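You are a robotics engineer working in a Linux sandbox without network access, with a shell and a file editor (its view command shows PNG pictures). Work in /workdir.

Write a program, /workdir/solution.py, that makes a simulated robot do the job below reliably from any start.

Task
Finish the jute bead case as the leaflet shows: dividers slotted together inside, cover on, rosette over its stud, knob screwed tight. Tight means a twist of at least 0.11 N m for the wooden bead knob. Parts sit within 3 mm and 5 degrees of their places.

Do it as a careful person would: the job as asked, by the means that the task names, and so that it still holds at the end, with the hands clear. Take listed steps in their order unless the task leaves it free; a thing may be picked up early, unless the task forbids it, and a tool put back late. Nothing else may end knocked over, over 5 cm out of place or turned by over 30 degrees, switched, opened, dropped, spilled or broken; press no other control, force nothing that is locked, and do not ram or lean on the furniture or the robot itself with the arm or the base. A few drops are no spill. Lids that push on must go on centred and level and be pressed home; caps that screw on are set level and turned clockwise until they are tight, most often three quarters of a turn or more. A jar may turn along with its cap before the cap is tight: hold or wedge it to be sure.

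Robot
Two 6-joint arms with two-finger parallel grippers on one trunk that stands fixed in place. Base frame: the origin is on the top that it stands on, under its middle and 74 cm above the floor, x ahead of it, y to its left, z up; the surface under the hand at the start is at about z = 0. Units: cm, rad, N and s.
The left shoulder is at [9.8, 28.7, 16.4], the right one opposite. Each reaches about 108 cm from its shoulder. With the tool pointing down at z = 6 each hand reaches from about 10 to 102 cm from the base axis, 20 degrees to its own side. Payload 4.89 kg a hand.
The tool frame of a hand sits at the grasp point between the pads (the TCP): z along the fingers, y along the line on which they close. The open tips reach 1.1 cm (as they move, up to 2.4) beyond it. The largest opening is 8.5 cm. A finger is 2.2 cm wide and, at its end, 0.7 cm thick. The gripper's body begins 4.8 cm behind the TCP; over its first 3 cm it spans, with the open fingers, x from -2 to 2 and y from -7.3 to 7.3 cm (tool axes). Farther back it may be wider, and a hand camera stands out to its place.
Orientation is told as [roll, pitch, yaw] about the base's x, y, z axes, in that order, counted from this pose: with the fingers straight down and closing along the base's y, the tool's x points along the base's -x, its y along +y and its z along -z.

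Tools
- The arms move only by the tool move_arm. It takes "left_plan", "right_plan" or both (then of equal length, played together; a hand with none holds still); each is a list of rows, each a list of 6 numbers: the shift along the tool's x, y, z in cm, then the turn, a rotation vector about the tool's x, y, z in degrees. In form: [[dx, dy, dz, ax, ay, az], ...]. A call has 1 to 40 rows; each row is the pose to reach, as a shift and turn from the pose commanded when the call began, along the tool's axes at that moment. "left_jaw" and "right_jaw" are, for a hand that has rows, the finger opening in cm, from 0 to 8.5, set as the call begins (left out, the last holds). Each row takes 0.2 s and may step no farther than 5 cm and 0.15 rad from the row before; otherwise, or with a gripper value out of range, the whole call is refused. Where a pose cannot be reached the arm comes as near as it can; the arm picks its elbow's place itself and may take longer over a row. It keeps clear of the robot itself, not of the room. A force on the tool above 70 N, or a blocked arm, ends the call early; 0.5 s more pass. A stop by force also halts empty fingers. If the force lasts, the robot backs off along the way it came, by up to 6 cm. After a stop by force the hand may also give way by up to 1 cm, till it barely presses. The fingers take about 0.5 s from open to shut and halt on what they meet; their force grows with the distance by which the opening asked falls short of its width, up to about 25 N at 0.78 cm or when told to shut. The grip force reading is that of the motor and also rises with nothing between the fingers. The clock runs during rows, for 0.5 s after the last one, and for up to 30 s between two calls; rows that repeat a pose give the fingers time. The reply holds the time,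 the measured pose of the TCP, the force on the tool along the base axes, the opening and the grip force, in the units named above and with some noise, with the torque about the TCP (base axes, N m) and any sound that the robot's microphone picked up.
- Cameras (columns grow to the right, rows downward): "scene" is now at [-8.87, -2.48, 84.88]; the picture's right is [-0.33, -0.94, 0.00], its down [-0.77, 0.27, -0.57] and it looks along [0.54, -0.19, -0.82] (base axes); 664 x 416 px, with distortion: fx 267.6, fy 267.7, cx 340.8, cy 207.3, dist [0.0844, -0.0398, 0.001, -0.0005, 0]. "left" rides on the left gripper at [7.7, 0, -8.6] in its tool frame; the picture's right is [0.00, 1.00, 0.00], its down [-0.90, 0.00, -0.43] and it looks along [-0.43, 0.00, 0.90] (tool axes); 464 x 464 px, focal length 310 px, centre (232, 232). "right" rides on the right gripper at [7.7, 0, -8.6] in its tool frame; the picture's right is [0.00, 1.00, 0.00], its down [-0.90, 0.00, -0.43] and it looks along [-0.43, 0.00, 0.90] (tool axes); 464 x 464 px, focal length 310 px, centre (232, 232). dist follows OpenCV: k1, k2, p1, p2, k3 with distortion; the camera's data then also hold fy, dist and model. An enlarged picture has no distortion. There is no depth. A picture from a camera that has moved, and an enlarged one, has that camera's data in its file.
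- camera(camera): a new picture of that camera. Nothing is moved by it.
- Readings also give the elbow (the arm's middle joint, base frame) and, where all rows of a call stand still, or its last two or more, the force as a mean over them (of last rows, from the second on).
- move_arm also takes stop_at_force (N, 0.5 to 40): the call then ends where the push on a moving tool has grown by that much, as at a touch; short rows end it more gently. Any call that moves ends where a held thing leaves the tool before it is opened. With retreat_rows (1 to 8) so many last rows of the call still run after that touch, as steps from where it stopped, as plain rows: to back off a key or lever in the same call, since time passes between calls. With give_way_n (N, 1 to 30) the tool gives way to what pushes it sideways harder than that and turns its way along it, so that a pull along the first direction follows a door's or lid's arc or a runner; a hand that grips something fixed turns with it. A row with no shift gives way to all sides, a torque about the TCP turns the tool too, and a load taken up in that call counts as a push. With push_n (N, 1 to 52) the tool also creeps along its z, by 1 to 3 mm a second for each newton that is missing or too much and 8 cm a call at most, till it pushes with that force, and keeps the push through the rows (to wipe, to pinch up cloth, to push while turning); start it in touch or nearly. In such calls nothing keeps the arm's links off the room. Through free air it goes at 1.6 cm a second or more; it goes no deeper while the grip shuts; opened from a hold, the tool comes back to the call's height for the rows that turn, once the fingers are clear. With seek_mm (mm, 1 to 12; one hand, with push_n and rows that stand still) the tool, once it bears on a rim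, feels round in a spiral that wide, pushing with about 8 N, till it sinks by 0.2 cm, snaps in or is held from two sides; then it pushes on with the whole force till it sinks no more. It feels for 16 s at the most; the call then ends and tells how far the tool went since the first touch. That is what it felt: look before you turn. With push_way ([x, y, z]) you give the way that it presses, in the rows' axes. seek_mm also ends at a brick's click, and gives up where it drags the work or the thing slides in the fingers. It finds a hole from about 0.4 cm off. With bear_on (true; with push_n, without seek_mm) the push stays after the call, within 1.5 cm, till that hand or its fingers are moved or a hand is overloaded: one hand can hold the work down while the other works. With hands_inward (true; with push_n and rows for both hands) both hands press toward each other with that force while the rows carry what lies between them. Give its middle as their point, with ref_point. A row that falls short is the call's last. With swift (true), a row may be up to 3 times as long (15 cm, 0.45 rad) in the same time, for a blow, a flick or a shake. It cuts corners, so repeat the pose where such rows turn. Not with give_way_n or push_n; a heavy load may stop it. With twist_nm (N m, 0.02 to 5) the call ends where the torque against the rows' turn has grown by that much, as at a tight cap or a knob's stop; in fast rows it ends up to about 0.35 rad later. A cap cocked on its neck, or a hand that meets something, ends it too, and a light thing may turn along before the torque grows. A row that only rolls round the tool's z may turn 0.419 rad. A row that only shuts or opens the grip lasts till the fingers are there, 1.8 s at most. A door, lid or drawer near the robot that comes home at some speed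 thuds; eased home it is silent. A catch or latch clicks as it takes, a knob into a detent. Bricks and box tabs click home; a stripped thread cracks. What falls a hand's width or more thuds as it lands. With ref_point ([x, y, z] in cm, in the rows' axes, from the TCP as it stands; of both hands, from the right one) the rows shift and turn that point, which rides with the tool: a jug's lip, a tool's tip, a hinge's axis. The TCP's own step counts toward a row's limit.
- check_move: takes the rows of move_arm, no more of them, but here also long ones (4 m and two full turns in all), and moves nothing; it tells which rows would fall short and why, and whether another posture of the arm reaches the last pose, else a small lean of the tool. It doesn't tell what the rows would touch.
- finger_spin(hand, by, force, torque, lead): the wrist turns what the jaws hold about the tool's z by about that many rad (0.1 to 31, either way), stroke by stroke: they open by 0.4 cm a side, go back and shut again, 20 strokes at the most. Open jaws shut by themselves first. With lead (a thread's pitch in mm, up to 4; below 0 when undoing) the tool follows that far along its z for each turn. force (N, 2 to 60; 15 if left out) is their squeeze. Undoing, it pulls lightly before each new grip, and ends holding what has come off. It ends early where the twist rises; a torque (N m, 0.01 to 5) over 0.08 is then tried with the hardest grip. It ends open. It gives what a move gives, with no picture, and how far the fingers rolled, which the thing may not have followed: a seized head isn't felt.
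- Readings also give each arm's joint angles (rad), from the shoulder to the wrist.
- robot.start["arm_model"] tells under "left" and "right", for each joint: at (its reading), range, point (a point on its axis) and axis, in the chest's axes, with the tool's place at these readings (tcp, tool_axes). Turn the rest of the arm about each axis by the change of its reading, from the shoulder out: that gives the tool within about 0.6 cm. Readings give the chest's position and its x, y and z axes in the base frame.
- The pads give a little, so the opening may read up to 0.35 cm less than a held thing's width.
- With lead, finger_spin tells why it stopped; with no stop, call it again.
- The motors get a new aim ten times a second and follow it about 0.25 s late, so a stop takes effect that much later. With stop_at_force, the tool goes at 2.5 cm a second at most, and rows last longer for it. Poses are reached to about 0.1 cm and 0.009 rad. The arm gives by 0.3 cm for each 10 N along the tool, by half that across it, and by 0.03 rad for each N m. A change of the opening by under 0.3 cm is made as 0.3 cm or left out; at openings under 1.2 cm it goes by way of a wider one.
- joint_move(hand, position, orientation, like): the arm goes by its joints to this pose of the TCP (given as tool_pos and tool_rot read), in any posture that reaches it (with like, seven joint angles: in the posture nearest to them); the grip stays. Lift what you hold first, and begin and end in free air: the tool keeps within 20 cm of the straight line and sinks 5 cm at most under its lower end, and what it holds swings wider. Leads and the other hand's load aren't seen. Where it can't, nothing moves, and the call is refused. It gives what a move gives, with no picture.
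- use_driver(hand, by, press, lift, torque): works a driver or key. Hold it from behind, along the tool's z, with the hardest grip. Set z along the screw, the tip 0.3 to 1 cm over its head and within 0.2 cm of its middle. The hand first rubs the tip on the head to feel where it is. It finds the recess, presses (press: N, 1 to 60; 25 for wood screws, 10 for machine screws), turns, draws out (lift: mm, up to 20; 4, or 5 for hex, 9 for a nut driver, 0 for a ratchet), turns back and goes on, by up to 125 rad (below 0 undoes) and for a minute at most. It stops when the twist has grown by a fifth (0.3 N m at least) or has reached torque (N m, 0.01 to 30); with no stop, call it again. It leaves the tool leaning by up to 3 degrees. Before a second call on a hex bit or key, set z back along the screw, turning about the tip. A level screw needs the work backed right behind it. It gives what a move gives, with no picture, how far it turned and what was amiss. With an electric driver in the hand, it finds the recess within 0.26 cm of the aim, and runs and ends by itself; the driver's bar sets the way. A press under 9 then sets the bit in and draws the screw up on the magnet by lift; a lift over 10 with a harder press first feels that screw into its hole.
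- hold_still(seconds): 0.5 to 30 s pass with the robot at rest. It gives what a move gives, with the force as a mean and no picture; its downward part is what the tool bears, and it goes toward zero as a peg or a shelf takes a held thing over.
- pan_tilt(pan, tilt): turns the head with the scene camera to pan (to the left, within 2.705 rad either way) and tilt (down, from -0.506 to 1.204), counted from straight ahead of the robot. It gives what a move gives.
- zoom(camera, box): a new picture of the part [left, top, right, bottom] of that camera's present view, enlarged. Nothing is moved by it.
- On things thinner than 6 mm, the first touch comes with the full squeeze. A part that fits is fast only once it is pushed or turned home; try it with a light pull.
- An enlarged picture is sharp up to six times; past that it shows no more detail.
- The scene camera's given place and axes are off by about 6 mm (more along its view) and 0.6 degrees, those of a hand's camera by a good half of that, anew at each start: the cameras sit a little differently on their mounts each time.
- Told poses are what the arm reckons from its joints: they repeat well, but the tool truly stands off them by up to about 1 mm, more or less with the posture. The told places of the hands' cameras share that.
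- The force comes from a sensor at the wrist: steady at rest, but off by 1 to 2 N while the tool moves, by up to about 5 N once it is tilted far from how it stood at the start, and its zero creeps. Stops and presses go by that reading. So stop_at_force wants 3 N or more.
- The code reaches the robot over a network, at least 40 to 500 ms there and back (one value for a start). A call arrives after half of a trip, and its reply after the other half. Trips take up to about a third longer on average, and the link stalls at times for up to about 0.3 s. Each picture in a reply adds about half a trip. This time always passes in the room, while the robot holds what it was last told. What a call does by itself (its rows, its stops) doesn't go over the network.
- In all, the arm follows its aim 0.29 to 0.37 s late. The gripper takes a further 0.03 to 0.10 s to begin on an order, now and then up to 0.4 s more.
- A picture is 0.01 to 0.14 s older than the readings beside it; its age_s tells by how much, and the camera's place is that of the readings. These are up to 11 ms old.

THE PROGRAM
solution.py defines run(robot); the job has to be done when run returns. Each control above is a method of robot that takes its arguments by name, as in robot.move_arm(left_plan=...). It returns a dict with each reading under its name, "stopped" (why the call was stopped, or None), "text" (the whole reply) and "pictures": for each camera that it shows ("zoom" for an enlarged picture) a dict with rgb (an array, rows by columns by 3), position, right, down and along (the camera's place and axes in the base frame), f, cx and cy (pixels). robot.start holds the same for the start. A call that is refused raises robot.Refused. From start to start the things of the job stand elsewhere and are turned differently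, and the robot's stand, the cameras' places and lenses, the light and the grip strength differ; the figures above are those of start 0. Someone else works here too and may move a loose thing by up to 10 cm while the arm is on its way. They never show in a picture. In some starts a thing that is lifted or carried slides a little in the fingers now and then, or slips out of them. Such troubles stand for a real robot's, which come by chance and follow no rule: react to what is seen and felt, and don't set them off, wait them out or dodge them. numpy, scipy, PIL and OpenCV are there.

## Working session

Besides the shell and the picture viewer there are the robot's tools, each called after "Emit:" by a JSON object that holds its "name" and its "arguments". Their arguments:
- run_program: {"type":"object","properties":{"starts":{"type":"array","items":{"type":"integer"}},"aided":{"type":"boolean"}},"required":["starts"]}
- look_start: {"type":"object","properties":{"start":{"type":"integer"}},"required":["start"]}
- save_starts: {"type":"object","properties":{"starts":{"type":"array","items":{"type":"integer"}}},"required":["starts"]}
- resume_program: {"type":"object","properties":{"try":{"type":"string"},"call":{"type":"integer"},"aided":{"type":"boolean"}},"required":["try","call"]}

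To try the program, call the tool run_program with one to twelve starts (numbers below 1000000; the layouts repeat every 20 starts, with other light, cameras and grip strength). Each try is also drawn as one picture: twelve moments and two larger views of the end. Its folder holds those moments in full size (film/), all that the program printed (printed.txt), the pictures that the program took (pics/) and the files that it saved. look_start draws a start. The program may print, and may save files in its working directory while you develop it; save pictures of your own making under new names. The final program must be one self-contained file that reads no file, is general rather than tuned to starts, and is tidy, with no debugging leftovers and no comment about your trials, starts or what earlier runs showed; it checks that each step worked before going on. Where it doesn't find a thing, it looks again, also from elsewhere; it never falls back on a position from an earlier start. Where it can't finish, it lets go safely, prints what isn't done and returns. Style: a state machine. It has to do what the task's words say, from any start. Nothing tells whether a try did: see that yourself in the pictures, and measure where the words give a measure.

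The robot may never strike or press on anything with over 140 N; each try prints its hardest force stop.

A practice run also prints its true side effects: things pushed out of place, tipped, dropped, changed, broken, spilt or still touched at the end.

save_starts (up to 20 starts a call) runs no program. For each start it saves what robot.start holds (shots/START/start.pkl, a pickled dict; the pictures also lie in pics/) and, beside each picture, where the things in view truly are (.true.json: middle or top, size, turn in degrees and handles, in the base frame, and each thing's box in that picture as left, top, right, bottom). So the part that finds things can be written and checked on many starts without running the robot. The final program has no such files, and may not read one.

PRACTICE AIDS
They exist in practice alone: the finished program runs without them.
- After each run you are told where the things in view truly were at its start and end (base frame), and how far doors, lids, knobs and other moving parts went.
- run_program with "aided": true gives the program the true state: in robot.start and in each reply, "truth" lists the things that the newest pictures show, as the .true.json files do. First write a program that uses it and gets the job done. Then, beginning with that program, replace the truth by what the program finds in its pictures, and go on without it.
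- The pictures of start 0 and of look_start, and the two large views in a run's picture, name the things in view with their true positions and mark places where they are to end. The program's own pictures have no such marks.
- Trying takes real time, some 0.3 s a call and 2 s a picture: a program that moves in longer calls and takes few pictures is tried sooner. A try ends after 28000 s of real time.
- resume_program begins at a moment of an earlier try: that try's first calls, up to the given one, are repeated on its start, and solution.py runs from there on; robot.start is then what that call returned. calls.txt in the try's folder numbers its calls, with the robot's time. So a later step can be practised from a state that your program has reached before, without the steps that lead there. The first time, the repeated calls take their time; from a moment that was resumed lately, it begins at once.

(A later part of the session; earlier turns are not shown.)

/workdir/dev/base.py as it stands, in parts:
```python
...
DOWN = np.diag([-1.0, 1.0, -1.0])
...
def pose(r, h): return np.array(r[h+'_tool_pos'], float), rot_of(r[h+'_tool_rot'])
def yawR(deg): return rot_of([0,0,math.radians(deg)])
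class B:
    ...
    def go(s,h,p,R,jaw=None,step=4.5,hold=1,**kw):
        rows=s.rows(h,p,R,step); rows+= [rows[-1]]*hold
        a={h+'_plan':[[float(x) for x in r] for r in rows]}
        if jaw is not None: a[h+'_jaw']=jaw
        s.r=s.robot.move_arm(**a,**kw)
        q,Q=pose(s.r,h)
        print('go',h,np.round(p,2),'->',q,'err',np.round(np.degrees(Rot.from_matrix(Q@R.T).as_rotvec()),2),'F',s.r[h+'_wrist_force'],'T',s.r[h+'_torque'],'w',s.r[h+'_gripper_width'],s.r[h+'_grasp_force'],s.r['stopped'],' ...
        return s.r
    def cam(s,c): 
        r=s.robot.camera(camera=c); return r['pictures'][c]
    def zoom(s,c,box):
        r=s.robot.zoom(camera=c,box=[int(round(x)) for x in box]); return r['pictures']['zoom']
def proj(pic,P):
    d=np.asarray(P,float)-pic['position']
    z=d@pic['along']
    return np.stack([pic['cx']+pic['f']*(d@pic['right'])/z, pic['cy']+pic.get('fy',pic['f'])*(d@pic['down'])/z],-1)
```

View /workdir/pics/a.png

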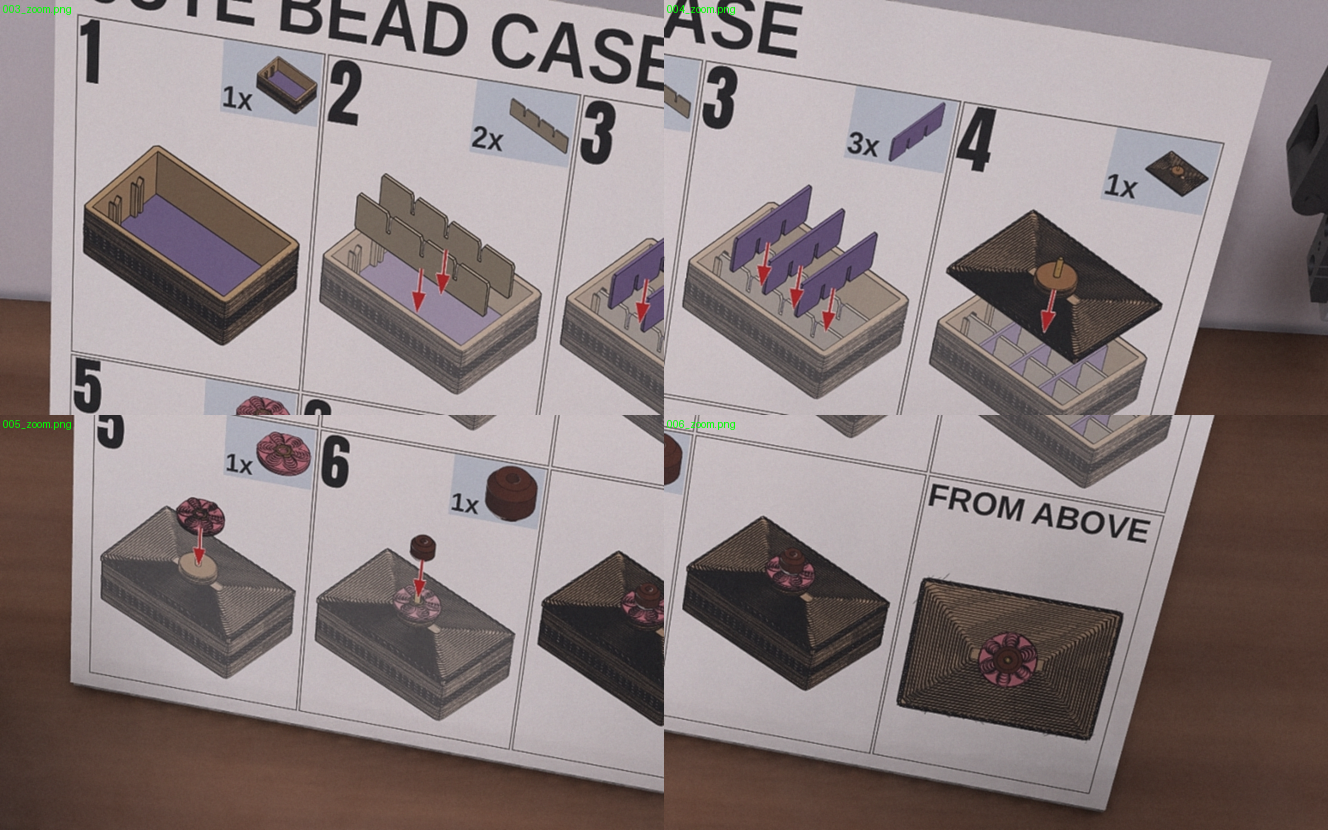

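View /workdir/pics/b.png

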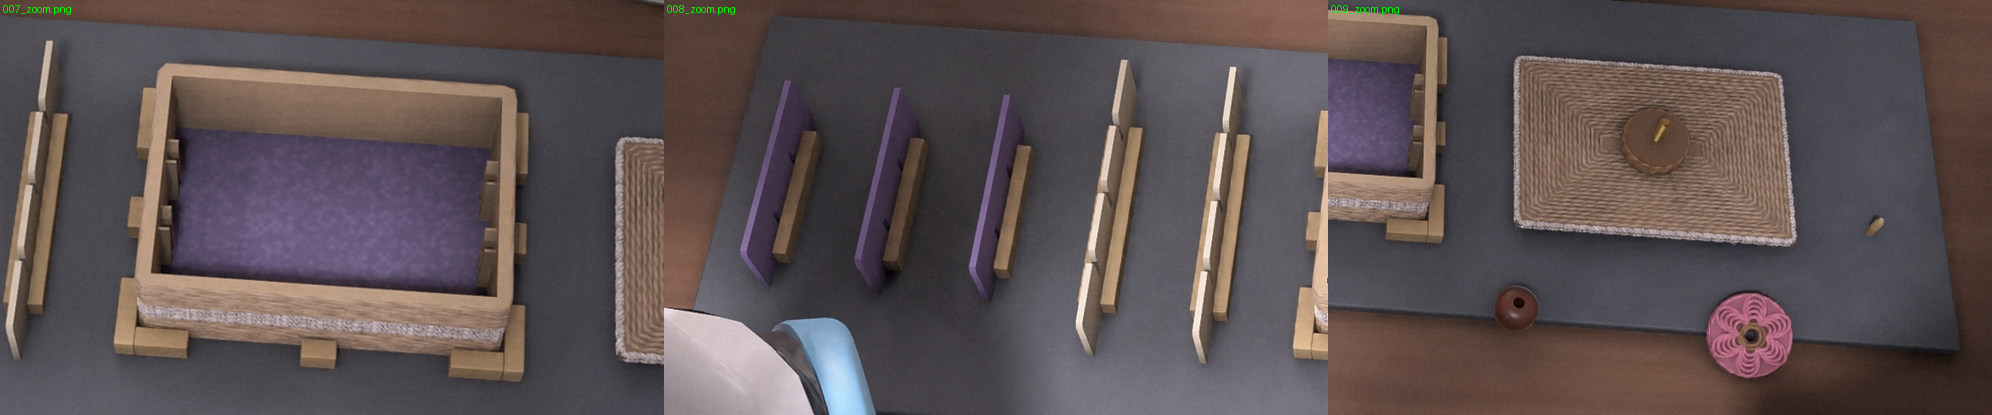

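View /workdir/pics/c.png

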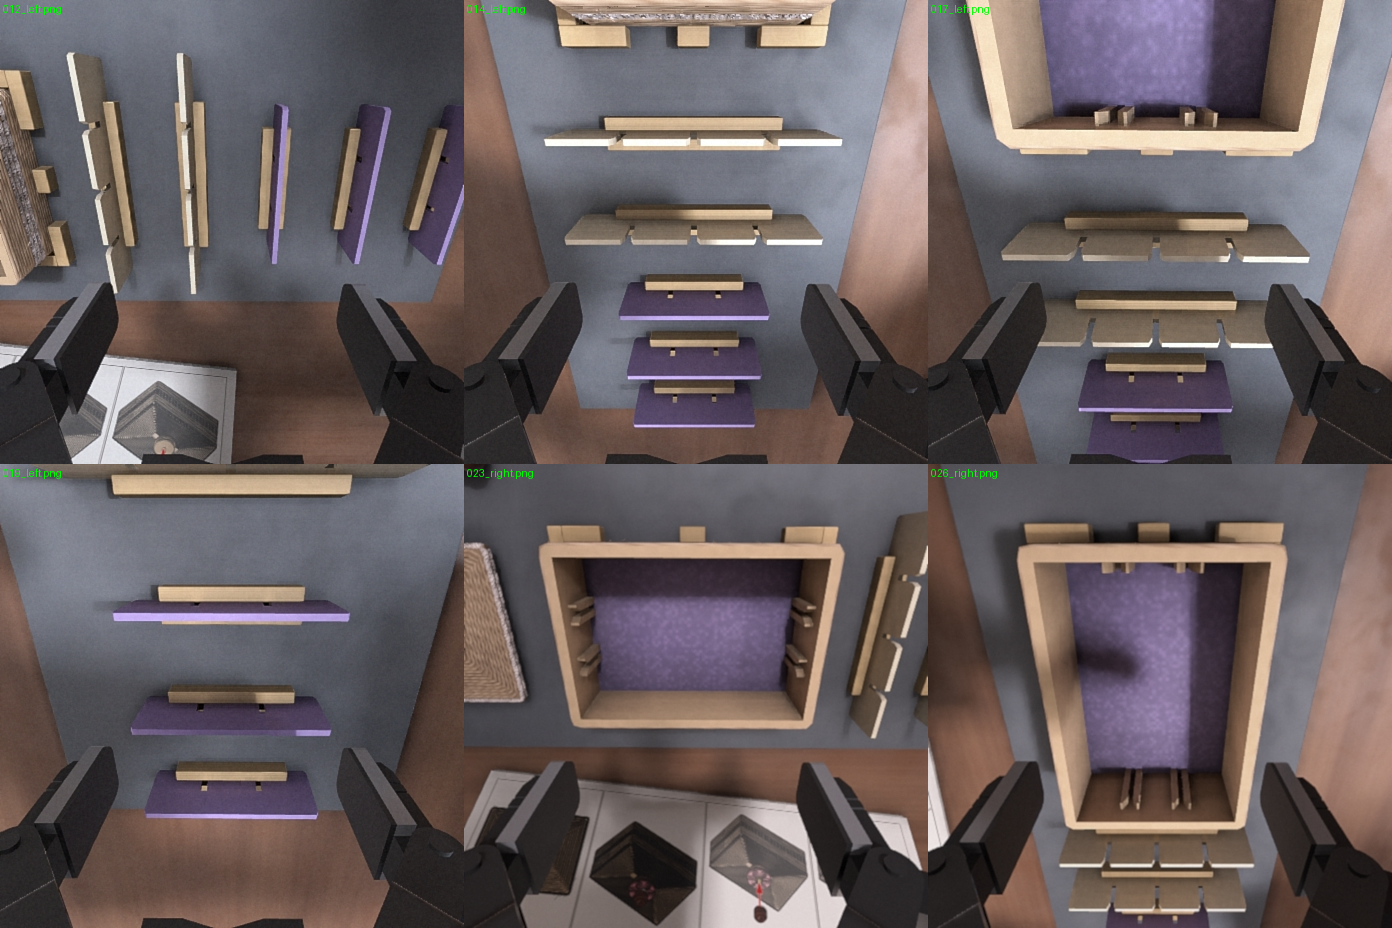

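View /workdir/pics/d.png

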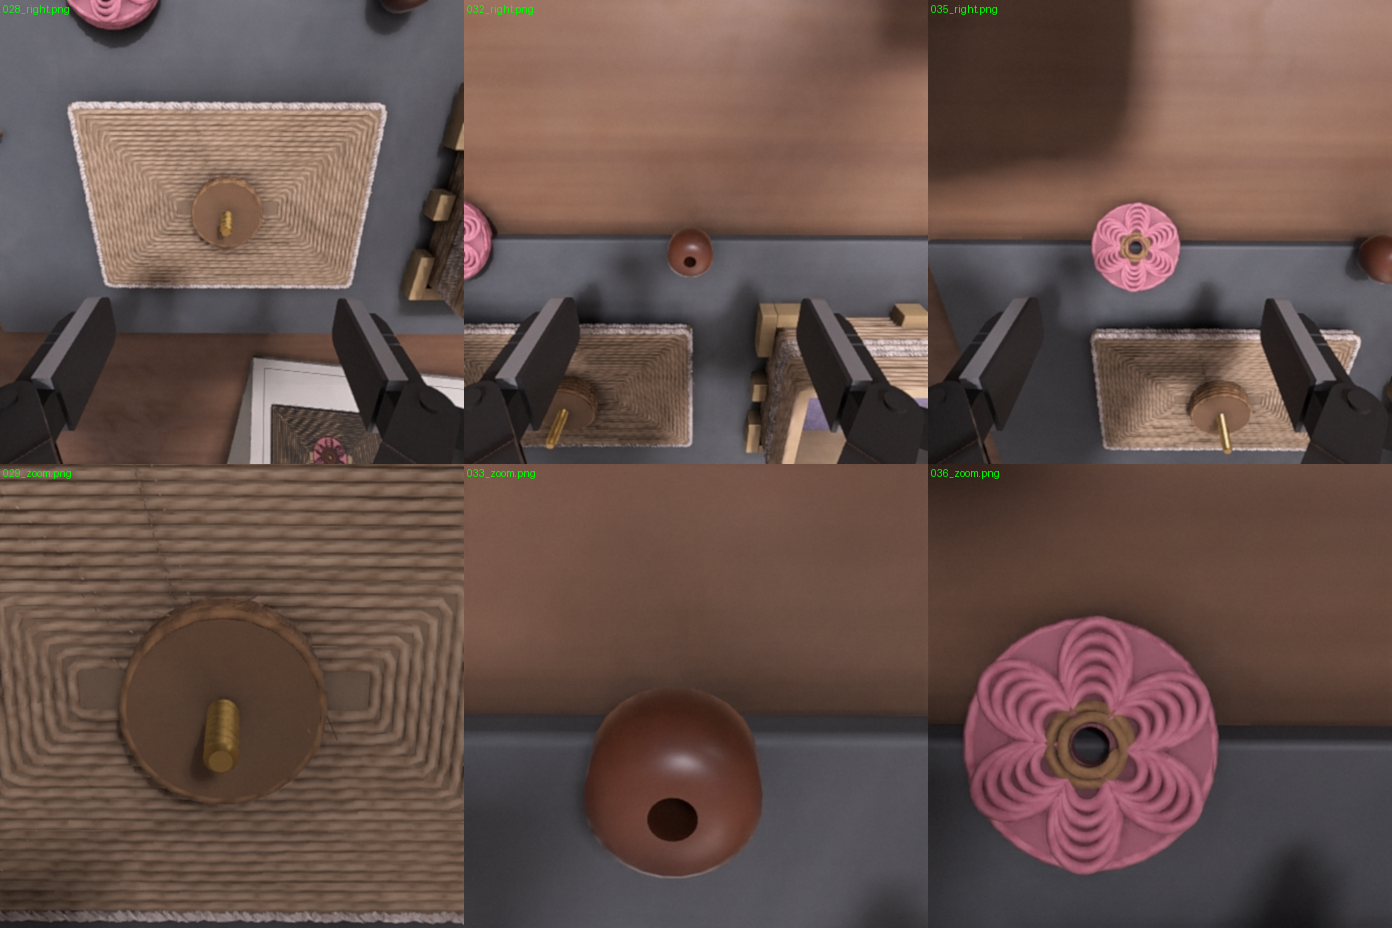

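```bash
cd /workdir; cat > dev/t1.py <<'EOF'
import sys; sys.path.insert(0,'dev')
from base import *
np.set_printoptions(precision=3,suppress=True,linewidth=200)
for s in range(20):
    d=pickle.load(open(f'shots/{s}/start.pkl','rb'))
    out=[]
    for h in ['left','right']:
        p,R=pose(d,h); c=d['pictures'][h]
        C=np.stack([c['right'],c['down'],c['along']],1)
        out+=[R.T@(c['position']-p), np.degrees(Rot.from_matrix(R.T@C).as_euler('xyz'))]
    print(s,*out, d['pictures']['scene']['f'], d['pictures']['scene']['dist'][:2])
from PIL import Image
S=Image.new('RGB',(464*4,200*5))
for s in range(20):
    S.paste(Image.open(f'shots/{s}/pics/000_left.png').crop((0,264,464,464)),((s%4)*464,(s//4)*200))
S.save('pics/a.png')
EOF
python3 dev/t1.py; cat runs/003_start1/pics/029_zoom.json
```

```text
0 [ 7.67   0.038 -8.66 ] [-25.366   0.105  90.077] [ 7.82  0.02 -8.75] [-25.379   0.074  90.062] 267.6 [ 0.084 -0.04 ]
1 [ 7.67   0.045 -8.65 ] [-25.481  -0.032  90.103] [ 7.82  -0.024 -8.76 ] [-25.499  -0.028  90.112] 311.8 [ 0.084 -0.04 ]
2 [ 7.65  0.02 -8.63] [-25.33    0.071  90.048] [ 7.81 -0.01 -8.77] [-25.373   0.018  90.053] 297.7 [ 0.084 -0.04 ]
3 [ 7.68  0.02 -8.66] [-25.512   0.012  89.976] [ 7.82  0.01 -8.74] [-25.479  -0.002  89.962] 265.3 [ 0.084 -0.04 ]
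4 [ 7.68   0.033 -8.67 ] [-25.543   0.018  89.991] [ 7.79  0.01 -8.77] [-25.525  -0.013  89.982] 282.2 [ 0.084 -0.04 ]
5 [ 7.68   0.045 -8.63 ] [-25.456  -0.054  89.97 ] [ 7.79  0.   -8.78] [-25.443  -0.062  89.966] 339.9 [ 0.084 -0.04 ]
6 [ 7.67  0.   -8.61] [-25.473   0.097  90.054] [ 7.78  0.02 -8.76] [-25.494   0.075  90.055] 319.6 [ 0.084 -0.04 ]
7 [ 7.65  0.01 -8.63] [-25.481  -0.037  89.904] [ 7.79 -0.04 -8.77] [-25.437  -0.039  89.948] 326.6 [ 0.084 -0.04 ]
8 [ 7.68  0.   -8.63] [-25.563   0.015  90.012] [ 7.79 -0.02 -8.79] [-25.555   0.045  90.065] 304.4 [ 0.084 -0.04 ]
9 [ 7.66  0.03 -8.62] [-25.525  -0.011  90.045] [ 7.782  0.    -8.766] [-25.428  -0.009  90.053] 295.8 [ 0.084 -0.04 ]
10 [ 7.68   0.021 -8.67 ] [-25.599   0.056  90.019] [ 7.792 -0.06  -8.766] [-25.556   0.039  89.931] 305.3 [ 0.084 -0.04 ]
11 [ 7.667  0.01  -8.645] [-25.544  -0.084  90.017] [ 7.97  0.01 -8.69] [-25.481  -0.043  90.066] 324.7 [ 0.084 -0.04 ]
12 [ 7.677  0.045 -8.675] [-25.486   0.021  89.975] [ 7.83  0.   -8.76] [-25.494   0.05   90.01 ] 278.0 [ 0.084 -0.04 ]
13 [ 7.66  0.03 -8.63] [-25.473   0.033  90.038] [ 7.79   0.026 -8.75 ] [-25.514   0.005  90.044] 301.6 [ 0.084 -0.04 ]
14 [ 7.69  -0.008 -8.62 ] [-25.53   -0.07   90.014] [ 7.79  0.03 -8.76] [-25.52   -0.024  90.054] 290.1 [ 0.084 -0.04 ]
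15 [ 7.66   0.031 -8.68 ] [-25.461  -0.016  90.019] [ 7.812 -0.01  -8.776] [-25.446   0.04   90.033] 266.2 [ 0.084 -0.04 ]
16 [ 7.69   0.045 -8.65 ] [-25.573   0.001  90.093] [ 7.818 -0.022 -8.744] [-25.57    0.062  90.097] 275.9 [ 0.084 -0.04 ]
17 [ 7.66  0.03 -8.65] [-25.468  -0.015  89.97 ] [ 7.818 -0.04  -8.754] [-25.437  -0.019  89.986] 276.4 [ 0.084 -0.04 ]
18 [ 7.67  0.01 -8.67] [-25.571  -0.119  90.03 ] [ 7.81  0.01 -8.76] [-25.525  -0.099  90.041] 324.8 [ 0.084 -0.04 ]
19 [ 7.66  0.05 -8.63] [-25.409   0.007  89.926] [ 7.82 -0.01 -8.76] [-25.473  -0.035  89.897] 266.5 [ 0.084 -0.04 ]
{"position": [26.16, -20.99, 19.67], "right": [-0.0001, 1.0, -0.0007], "down": [0.9012, 0.0003, 0.4333], "along": [0.4333, -0.0006, -0.9012], "f": 897.5, "cx": 237.8, "cy": 295.8, "age_s": 0.019}
```

View /workdir/pics/a.png

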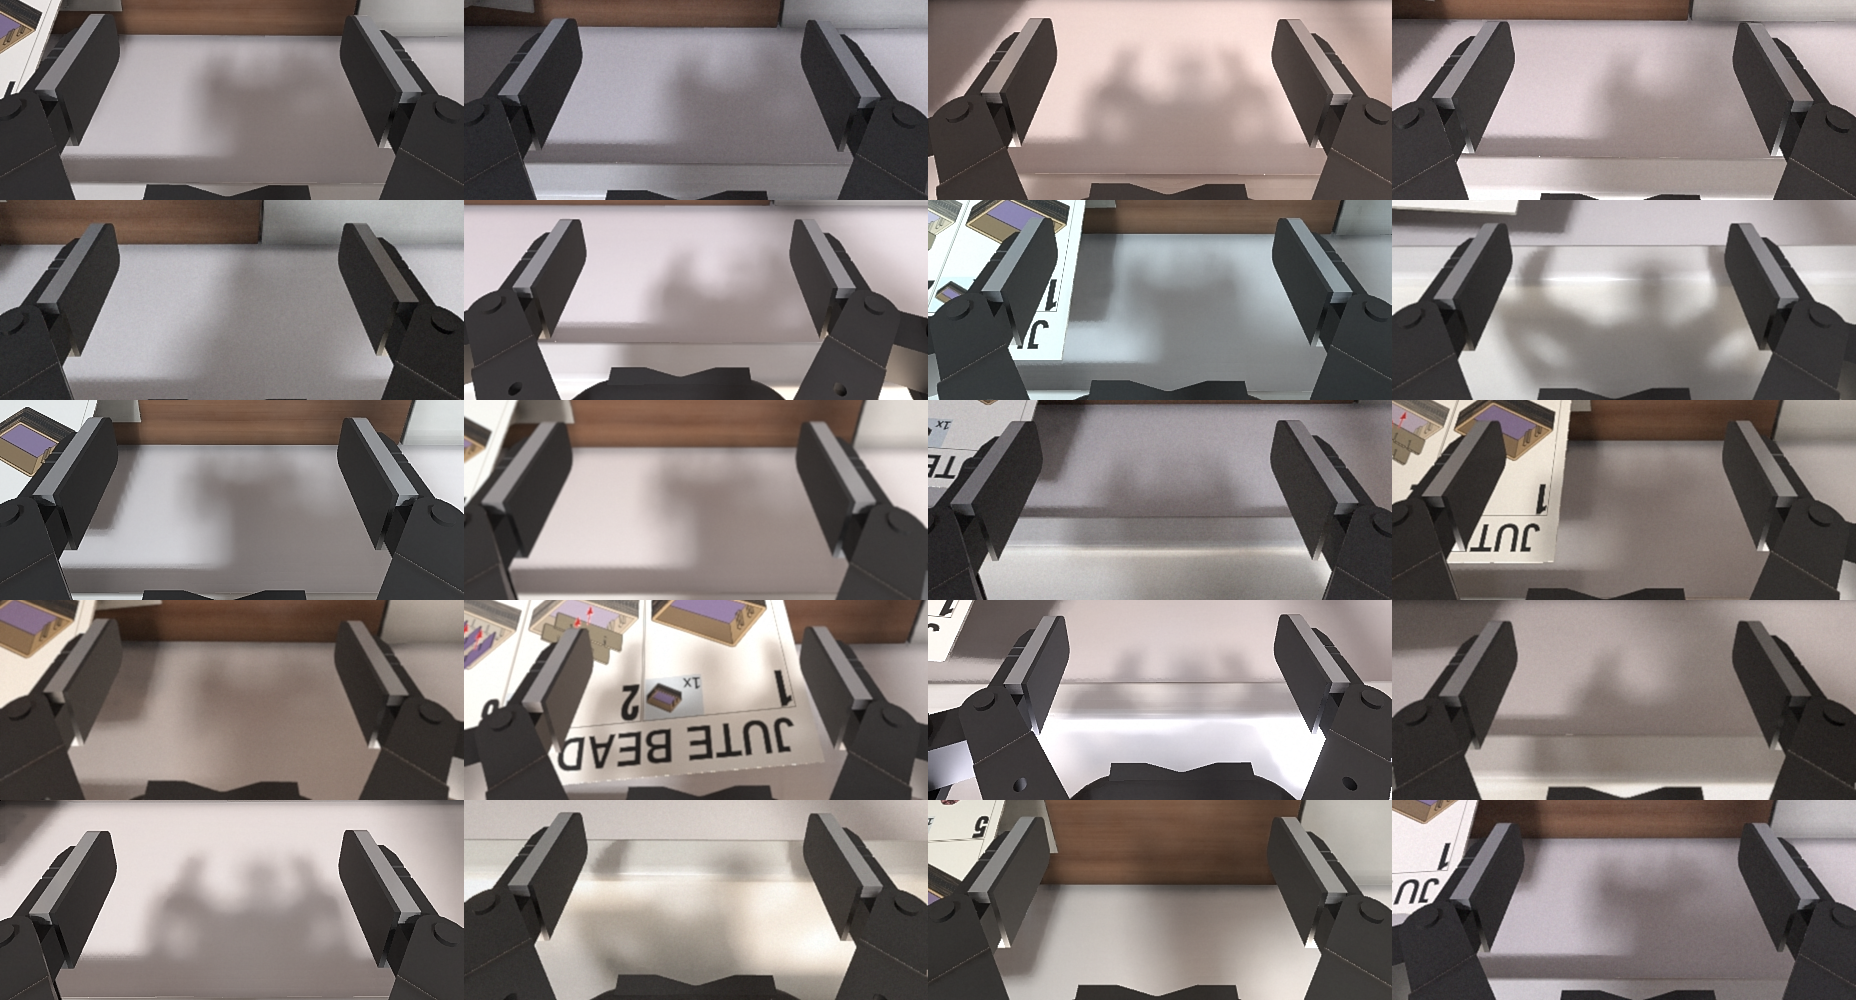

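```bash
cd /workdir; cat >> dev/base.py <<'EOF'
CAMP=np.array([7.75,0,-8.7]); _a=math.radians(25.5)
CAMR=np.array([[0,1,0],[-math.cos(_a),0,-math.sin(_a)],[-math.sin(_a),0,math.cos(_a)]]).T
def toolR(yaw,pitch=0): return Rot.from_euler('z',yaw,degrees=True).as_matrix()@Rot.from_euler('y',pitch,degrees=True).as_matrix()@DOWN
def view(P,yaw,dist,pitch=0,up=0):
    R=toolR(yaw,pitch); C=R@CAMR
    d=C[:,2]-up*C[:,1]; d/=np.linalg.norm(d)
    return np.array(P,float)-dist*d-R@CAMP,R
def zoomat(b,h,pic,P,size):
    u=proj(pic,P); s=size/2
    u=np.clip(u,s,464-s)
    return b.zoom(h,[u[0]-s,u[1]-s,u[0]+s,u[1]+s])
EOF
cat > dev/ex2.py <<'EOF'
def run(robot):
    b=B(robot); log=[]
    def shot(h,tag,P,yaw,dist,pitch=0,up=0.1,zs=()):
        p,R=view(P,yaw,dist,pitch,up)
        b.go(h,p,R); pic=b.cam(h); log.append((tag,h,dict(b.r),pic))
        for Q,s in zs: log.append((tag+'z',h,dict(b.r),zoomat(b,h,pic,Q,s)))
    b.go('right',[40,-25,32],yawR(0))
    b.go('left',[38,22,25],yawR(0))
    C=[32.5,0.5,5]
    shot('left','div',[32.5,22,3],0,26)
    shot('left','div',[32.5,14,3],90,19,-10,zs=[([32.5,14,3],100),([38,14,3],100),([27,14,3],100)])
    shot('left','div',[32.5,25,3],90,17,-15,zs=[([32.5,25,3],120),([36,25,3],100)])
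    shot('left','case',C,90,24)
    shot('left','case',C,0,21,zs=[([32.5,8,4],120),([32.5,-7,4],120)])
    shot('left','case',C,0,21,25)
    shot('left','case',C,-90,24,zs=[([32.5,-7,3.5],110)])
    shot('left','case',C,-90,24,25,zs=[([32.5,-7,4],110),([32.5,8,4],110)])
    shot('left','div',[32.5,36,3],-90,17,-15,zs=[([32.5,36,3],120),([36,36,3],100)])
    b.go('left',[38,35,25],yawR(0))
    shot('right','case',C,0,21)
    shot('right','case',C,90,24,zs=[([32.5,8,3.5],110)])
    shot('right','case',C,-90,24)
    shot('right','case',C,0,21,25)
    V=[32.5,-21,3]
    shot('right','cover',V,0,21,zs=[(V,100)])
    shot('right','cover',V,0,21,25,zs=[(V,100),([37,-14,1.5],100)])
    shot('right','cover',V,-90,22,-20,zs=[(V,100)])
    shot('right','cover',V,-90,20,-40,up=0.25,zs=[(V,100)])
    shot('right','peg',[27,-34.5,1.5],-90,16,-20,zs=[([27,-34.5,1.5],100)])
    shot('right','knob',[21.7,-12.9,1.9],-90,16,-25,zs=[([21.7,-12.9,1.9],90)])
    shot('right','knob',[21.7,-12.9,1.9],0,16,25,zs=[([21.7,-12.9,1.9],90)])
    pickle.dump(log,open('geo1.pkl','wb'))
EOF
cat dev/base.py dev/ex2.py > solution.py
```

```text
(no output)
```

Emit:
{"name": "run_program", "arguments": {"starts": [1]}}

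```text
start 1: the program ran to its end; ended at 72 s after 64 calls; force stops 0; side effects: bb box is still touched; picture: runs/004_start1/film.png
truly, at the start (base frame, cm): long card divider middle [32.5, 14.0, 2.8], turned 0.0 degrees; long card divider middle [32.5, 19.5, 2.8], turned 0.0 degrees; short card divider middle [32.5, 25.0, 2.8], turned 0.0 degrees; short card divider middle [32.5, 30.5, 2.8], turned 0.0 degrees; short card divider middle [32.5, 36.0, 2.8], turned 0.0 degrees; bead case cover middle [32.5, -21.0, 3.2], turned -90.0 degrees; pierced rosette middle [21.3, -26.3, 1.3], turned -94.0 degrees; wooden bead knob middle [21.7, -12.9, 1.9], turned 97.0 degrees; bead case leaflet middle [58.9, 0.6, 13.3], turned -98.0 degrees; jute bead case middle [32.5, 0.5, 3.5], turned -90.0 degrees; project board middle [32.5, 0.5, 1.4], turned -90.0 degrees
truly, at the end (base frame, cm): long card divider middle [32.5, 14.0, 2.8], turned 0.0 degrees; long card divider middle [32.5, 19.5, 2.8], turned 0.0 degrees; short card divider middle [32.5, 25.0, 2.8], turned 0.0 degrees; short card divider middle [32.5, 30.5, 2.8], turned 0.0 degrees; short card divider middle [32.5, 36.0, 2.8], turned 0.0 degrees; bead case cover middle [32.5, -21.0, 3.2], turned -90.0 degrees; pierced rosette middle [21.3, -26.3, 1.3], turned -94.0 degrees; wooden bead knob middle [21.7, -12.9, 1.9], turned 97.0 degrees; jute bead case middle [32.5, 0.6, 3.5], turned -90.0 degrees; project board middle [32.5, 0.5, 1.4], turned -90.0 degrees; bead case leaflet middle [58.9, 0.6, 13.3], turned -98.0 degrees
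02, 0.0] w 8.53 0.0 None t 15.4 []
go left [33.14  0.5  16.06] -> [33.16  0.53 16.12] err [-0.4   0.11  0.11] F [-0.1, 0.3, -0.1] T [-0.03, -0.03, 0.01] w 8.53 0.2 None t 19.0 []
go left [37.75  0.5  14.75] -> [37.76  0.49 14.78] err [-0.1  -0.31 -0.24] F [0.7, 1.1, -0.3] T [-0.15, 0.1, 0.02] w 8.53 0.0 None t 21.6 []
go left [32.5   0.88 18.88] -> [32.56  0.86 18.85] err [ 0.17  0.23 -0.01] F [0.3, 0.6, -0.4] T [-0.08, 0.03, 0.0] w 8.53 0.1 None t 25.2 []
go left [32.5  -5.03 17.74] -> [32.48 -5.06 17.69] err [-0.19 -0.16  0.15] F [1.5, 0.3, 0.0] T [-0.05, 0.2, 0.09] w 8.53 0.1 None t 27.5 []
go left [32.5  35.96 10.56] -> [32.52 35.96 10.75] err [ 0.1  -0.   -0.01] F [-0.6, 0.4, -0.4] T [-0.05, -0.1, 0.03] w 8.53 0.0 None t 31.1 []
go left [38 35 25] -> [37.97 34.97 25.01] err [ 0.23 -0.11 -0.11] F [0.2, 0.2, -0.6] T [-0.03, 0.02, 0.0] w 8.53 0.2 None t 35.3 []
go right [33.14  0.5  16.06] -> [33.21  0.46 16.08] err [-0.11 -0.    0.11] F [0.2, 0.0, -0.1] T [-0.01, 0.03, 0.01] w 8.53 0.0 None t 37.7 []
go right [32.5   0.12 18.88] -> [32.54  0.1  18.86] err [ 0.17  0.11 -0.39] F [0.2, 0.4, -0.3] T [-0.06, 0.04, -0.02] w 8.53 0.1 None t 41.5 []
go right [32.5   0.88 18.88] -> [32.51  0.93 18.89] err [-0.06 -0.11 -0.24] F [-0.1, 0.1, -0.2] T [-0.02, -0.02, 0.0] w 8.53 0.0 None t 47.5 []
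go right [37.75  0.5  14.75] -> [37.71  0.52 14.75] err [ 0.26 -0.02  0.39] F [-0.9, 0.5, -0.7] T [-0.06, -0.1, 0.06] w 8.53 0.1 None t 51.2 []
go right [ 33.14 -21.    14.06] -> [ 33.15 -20.96  14.14] err [-0.11  0.11  0.23] F [-0.2, 1.6, -0.4] T [-0.23, -0.02, 0.0] w 8.53 0.1 None t 53.5 []
go right [ 37.75 -21.    12.75] -> [ 37.76 -21.11  12.76] err [-0.16 -0.02 -0.16] F [-1.3, -0.1, -0.5] T [0.01, -0.16, 0.02] w 8.53 0.1 None t 55.7 []
go right [ 32.5  -17.18  14.38] -> [ 32.51 -17.08  14.43] err [-0.11  0.   -0.3 ] F [1.7, -0.6, -0.2] T [0.07, 0.22, -0.09] w 8.53 0.0 None t 60.1 []
go right [ 32.5  -16.88  13.78] -> [ 32.48 -16.91  13.72] err [ 0.01 -0.18  0.25] F [3.4, -1.7, -0.6] T [0.14, 0.37, -0.3] w 8.53 0.1 None t 62.1 []
go right [ 27.   -34.52   8.27] -> [ 26.96 -34.48   8.25] err [ 0.    0.22 -0.09] F [1.5, -0.2, -0.6] T [0.0, 0.22, -0.08] w 8.53 0.1 None t 64.6 []
go right [ 21.7  -12.33   8.65] -> [ 21.64 -12.34   8.7 ] err [ 0.02 -0.36  0.16] F [2.3, -0.7, 0.0] T [0.09, 0.28, -0.14] w 8.53 0.0 None t 67.3 []
go right [ 26.5  -12.9    6.67] -> [ 26.56 -12.95   6.64] err [ 0.47  0.32 -0.22] F [-2.0, 0.6, -0.2] T [-0.04, -0.21, 0.07] w 8.53 0.1 None t 71.4 []
```

```bash
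cd /workdir; ls runs/004_start1 ; cat > dev/t2.py <<'EOF'
import sys,pickle; sys.path.insert(0,'dev')
from PIL import Image, ImageDraw
def show(log,idx,out,cols=4):
    S=Image.new('RGB',(464*cols,464*((len(idx)+cols-1)//cols)))
    for k,i in enumerate(idx):
        im=Image.fromarray(log[i][3]['rgb']); ImageDraw.Draw(im).text((3,3),f'{i} {log[i][0]}',fill=(0,255,0)); S.paste(im,((k%cols)*464,(k//cols)*464))
    S.save(out)
if __name__=='__main__':
    log=pickle.load(open(sys.argv[1],'rb'))
    print([(i,l[0]) for i,l in enumerate(log)])
    show(log,[int(x) for x in sys.argv[3:]],sys.argv[2])
EOF
python3 dev/t2.py runs/004_start1/geo1.pkl pics/a.png 1 2 3 5 6 7 10 14 15 16 17 23; python3 dev/t2.py runs/004_start1/geo1.pkl pics/b.png 29 30 32 33 34 36 38 40
```

```text
calls.txt
film
film.png
geo1.pkl
pics
printed.txt
solution.py
[(0, 'div'), (1, 'div'), (2, 'divz'), (3, 'divz'), (4, 'divz'), (5, 'div'), (6, 'divz'), (7, 'divz'), (8, 'case'), (9, 'case'), (10, 'casez'), (11, 'casez'), (12, 'case'), (13, 'case'), (14, 'casez'), (15, 'case'), (16, 'casez'), (17, 'casez'), (18, 'div'), (19, 'divz'), (20, 'divz'), (21, 'case'), (22, 'case'), (23, 'casez'), (24, 'case'), (25, 'case'), (26, 'cover'), (27, 'coverz'), (28, 'cover'), (29, 'coverz'), (30, 'coverz'), (31, 'cover'), (32, 'coverz'), (33, 'cover'), (34, 'coverz'), (35, 'peg'), (36, 'pegz'), (37, 'knob'), (38, 'knobz'), (39, 'knob'), (40, 'knobz')]
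[(0, 'div'), (1, 'div'), (2, 'divz'), (3, 'divz'), (4, 'divz'), (5, 'div'), (6, 'divz'), (7, 'divz'), (8, 'case'), (9, 'case'), (10, 'casez'), (11, 'casez'), (12, 'case'), (13, 'case'), (14, 'casez'), (15, 'case'), (16, 'casez'), (17, 'casez'), (18, 'div'), (19, 'divz'), (20, 'divz'), (21, 'case'), (22, 'case'), (23, 'casez'), (24, 'case'), (25, 'case'), (26, 'cover'), (27, 'coverz'), (28, 'cover'), (29, 'coverz'), (30, 'coverz'), (31, 'cover'), (32, 'coverz'), (33, 'cover'), (34, 'coverz'), (35, 'peg'), (36, 'pegz'), (37, 'knob'), (38, 'knobz'), (39, 'knob'), (40, 'knobz')]
```

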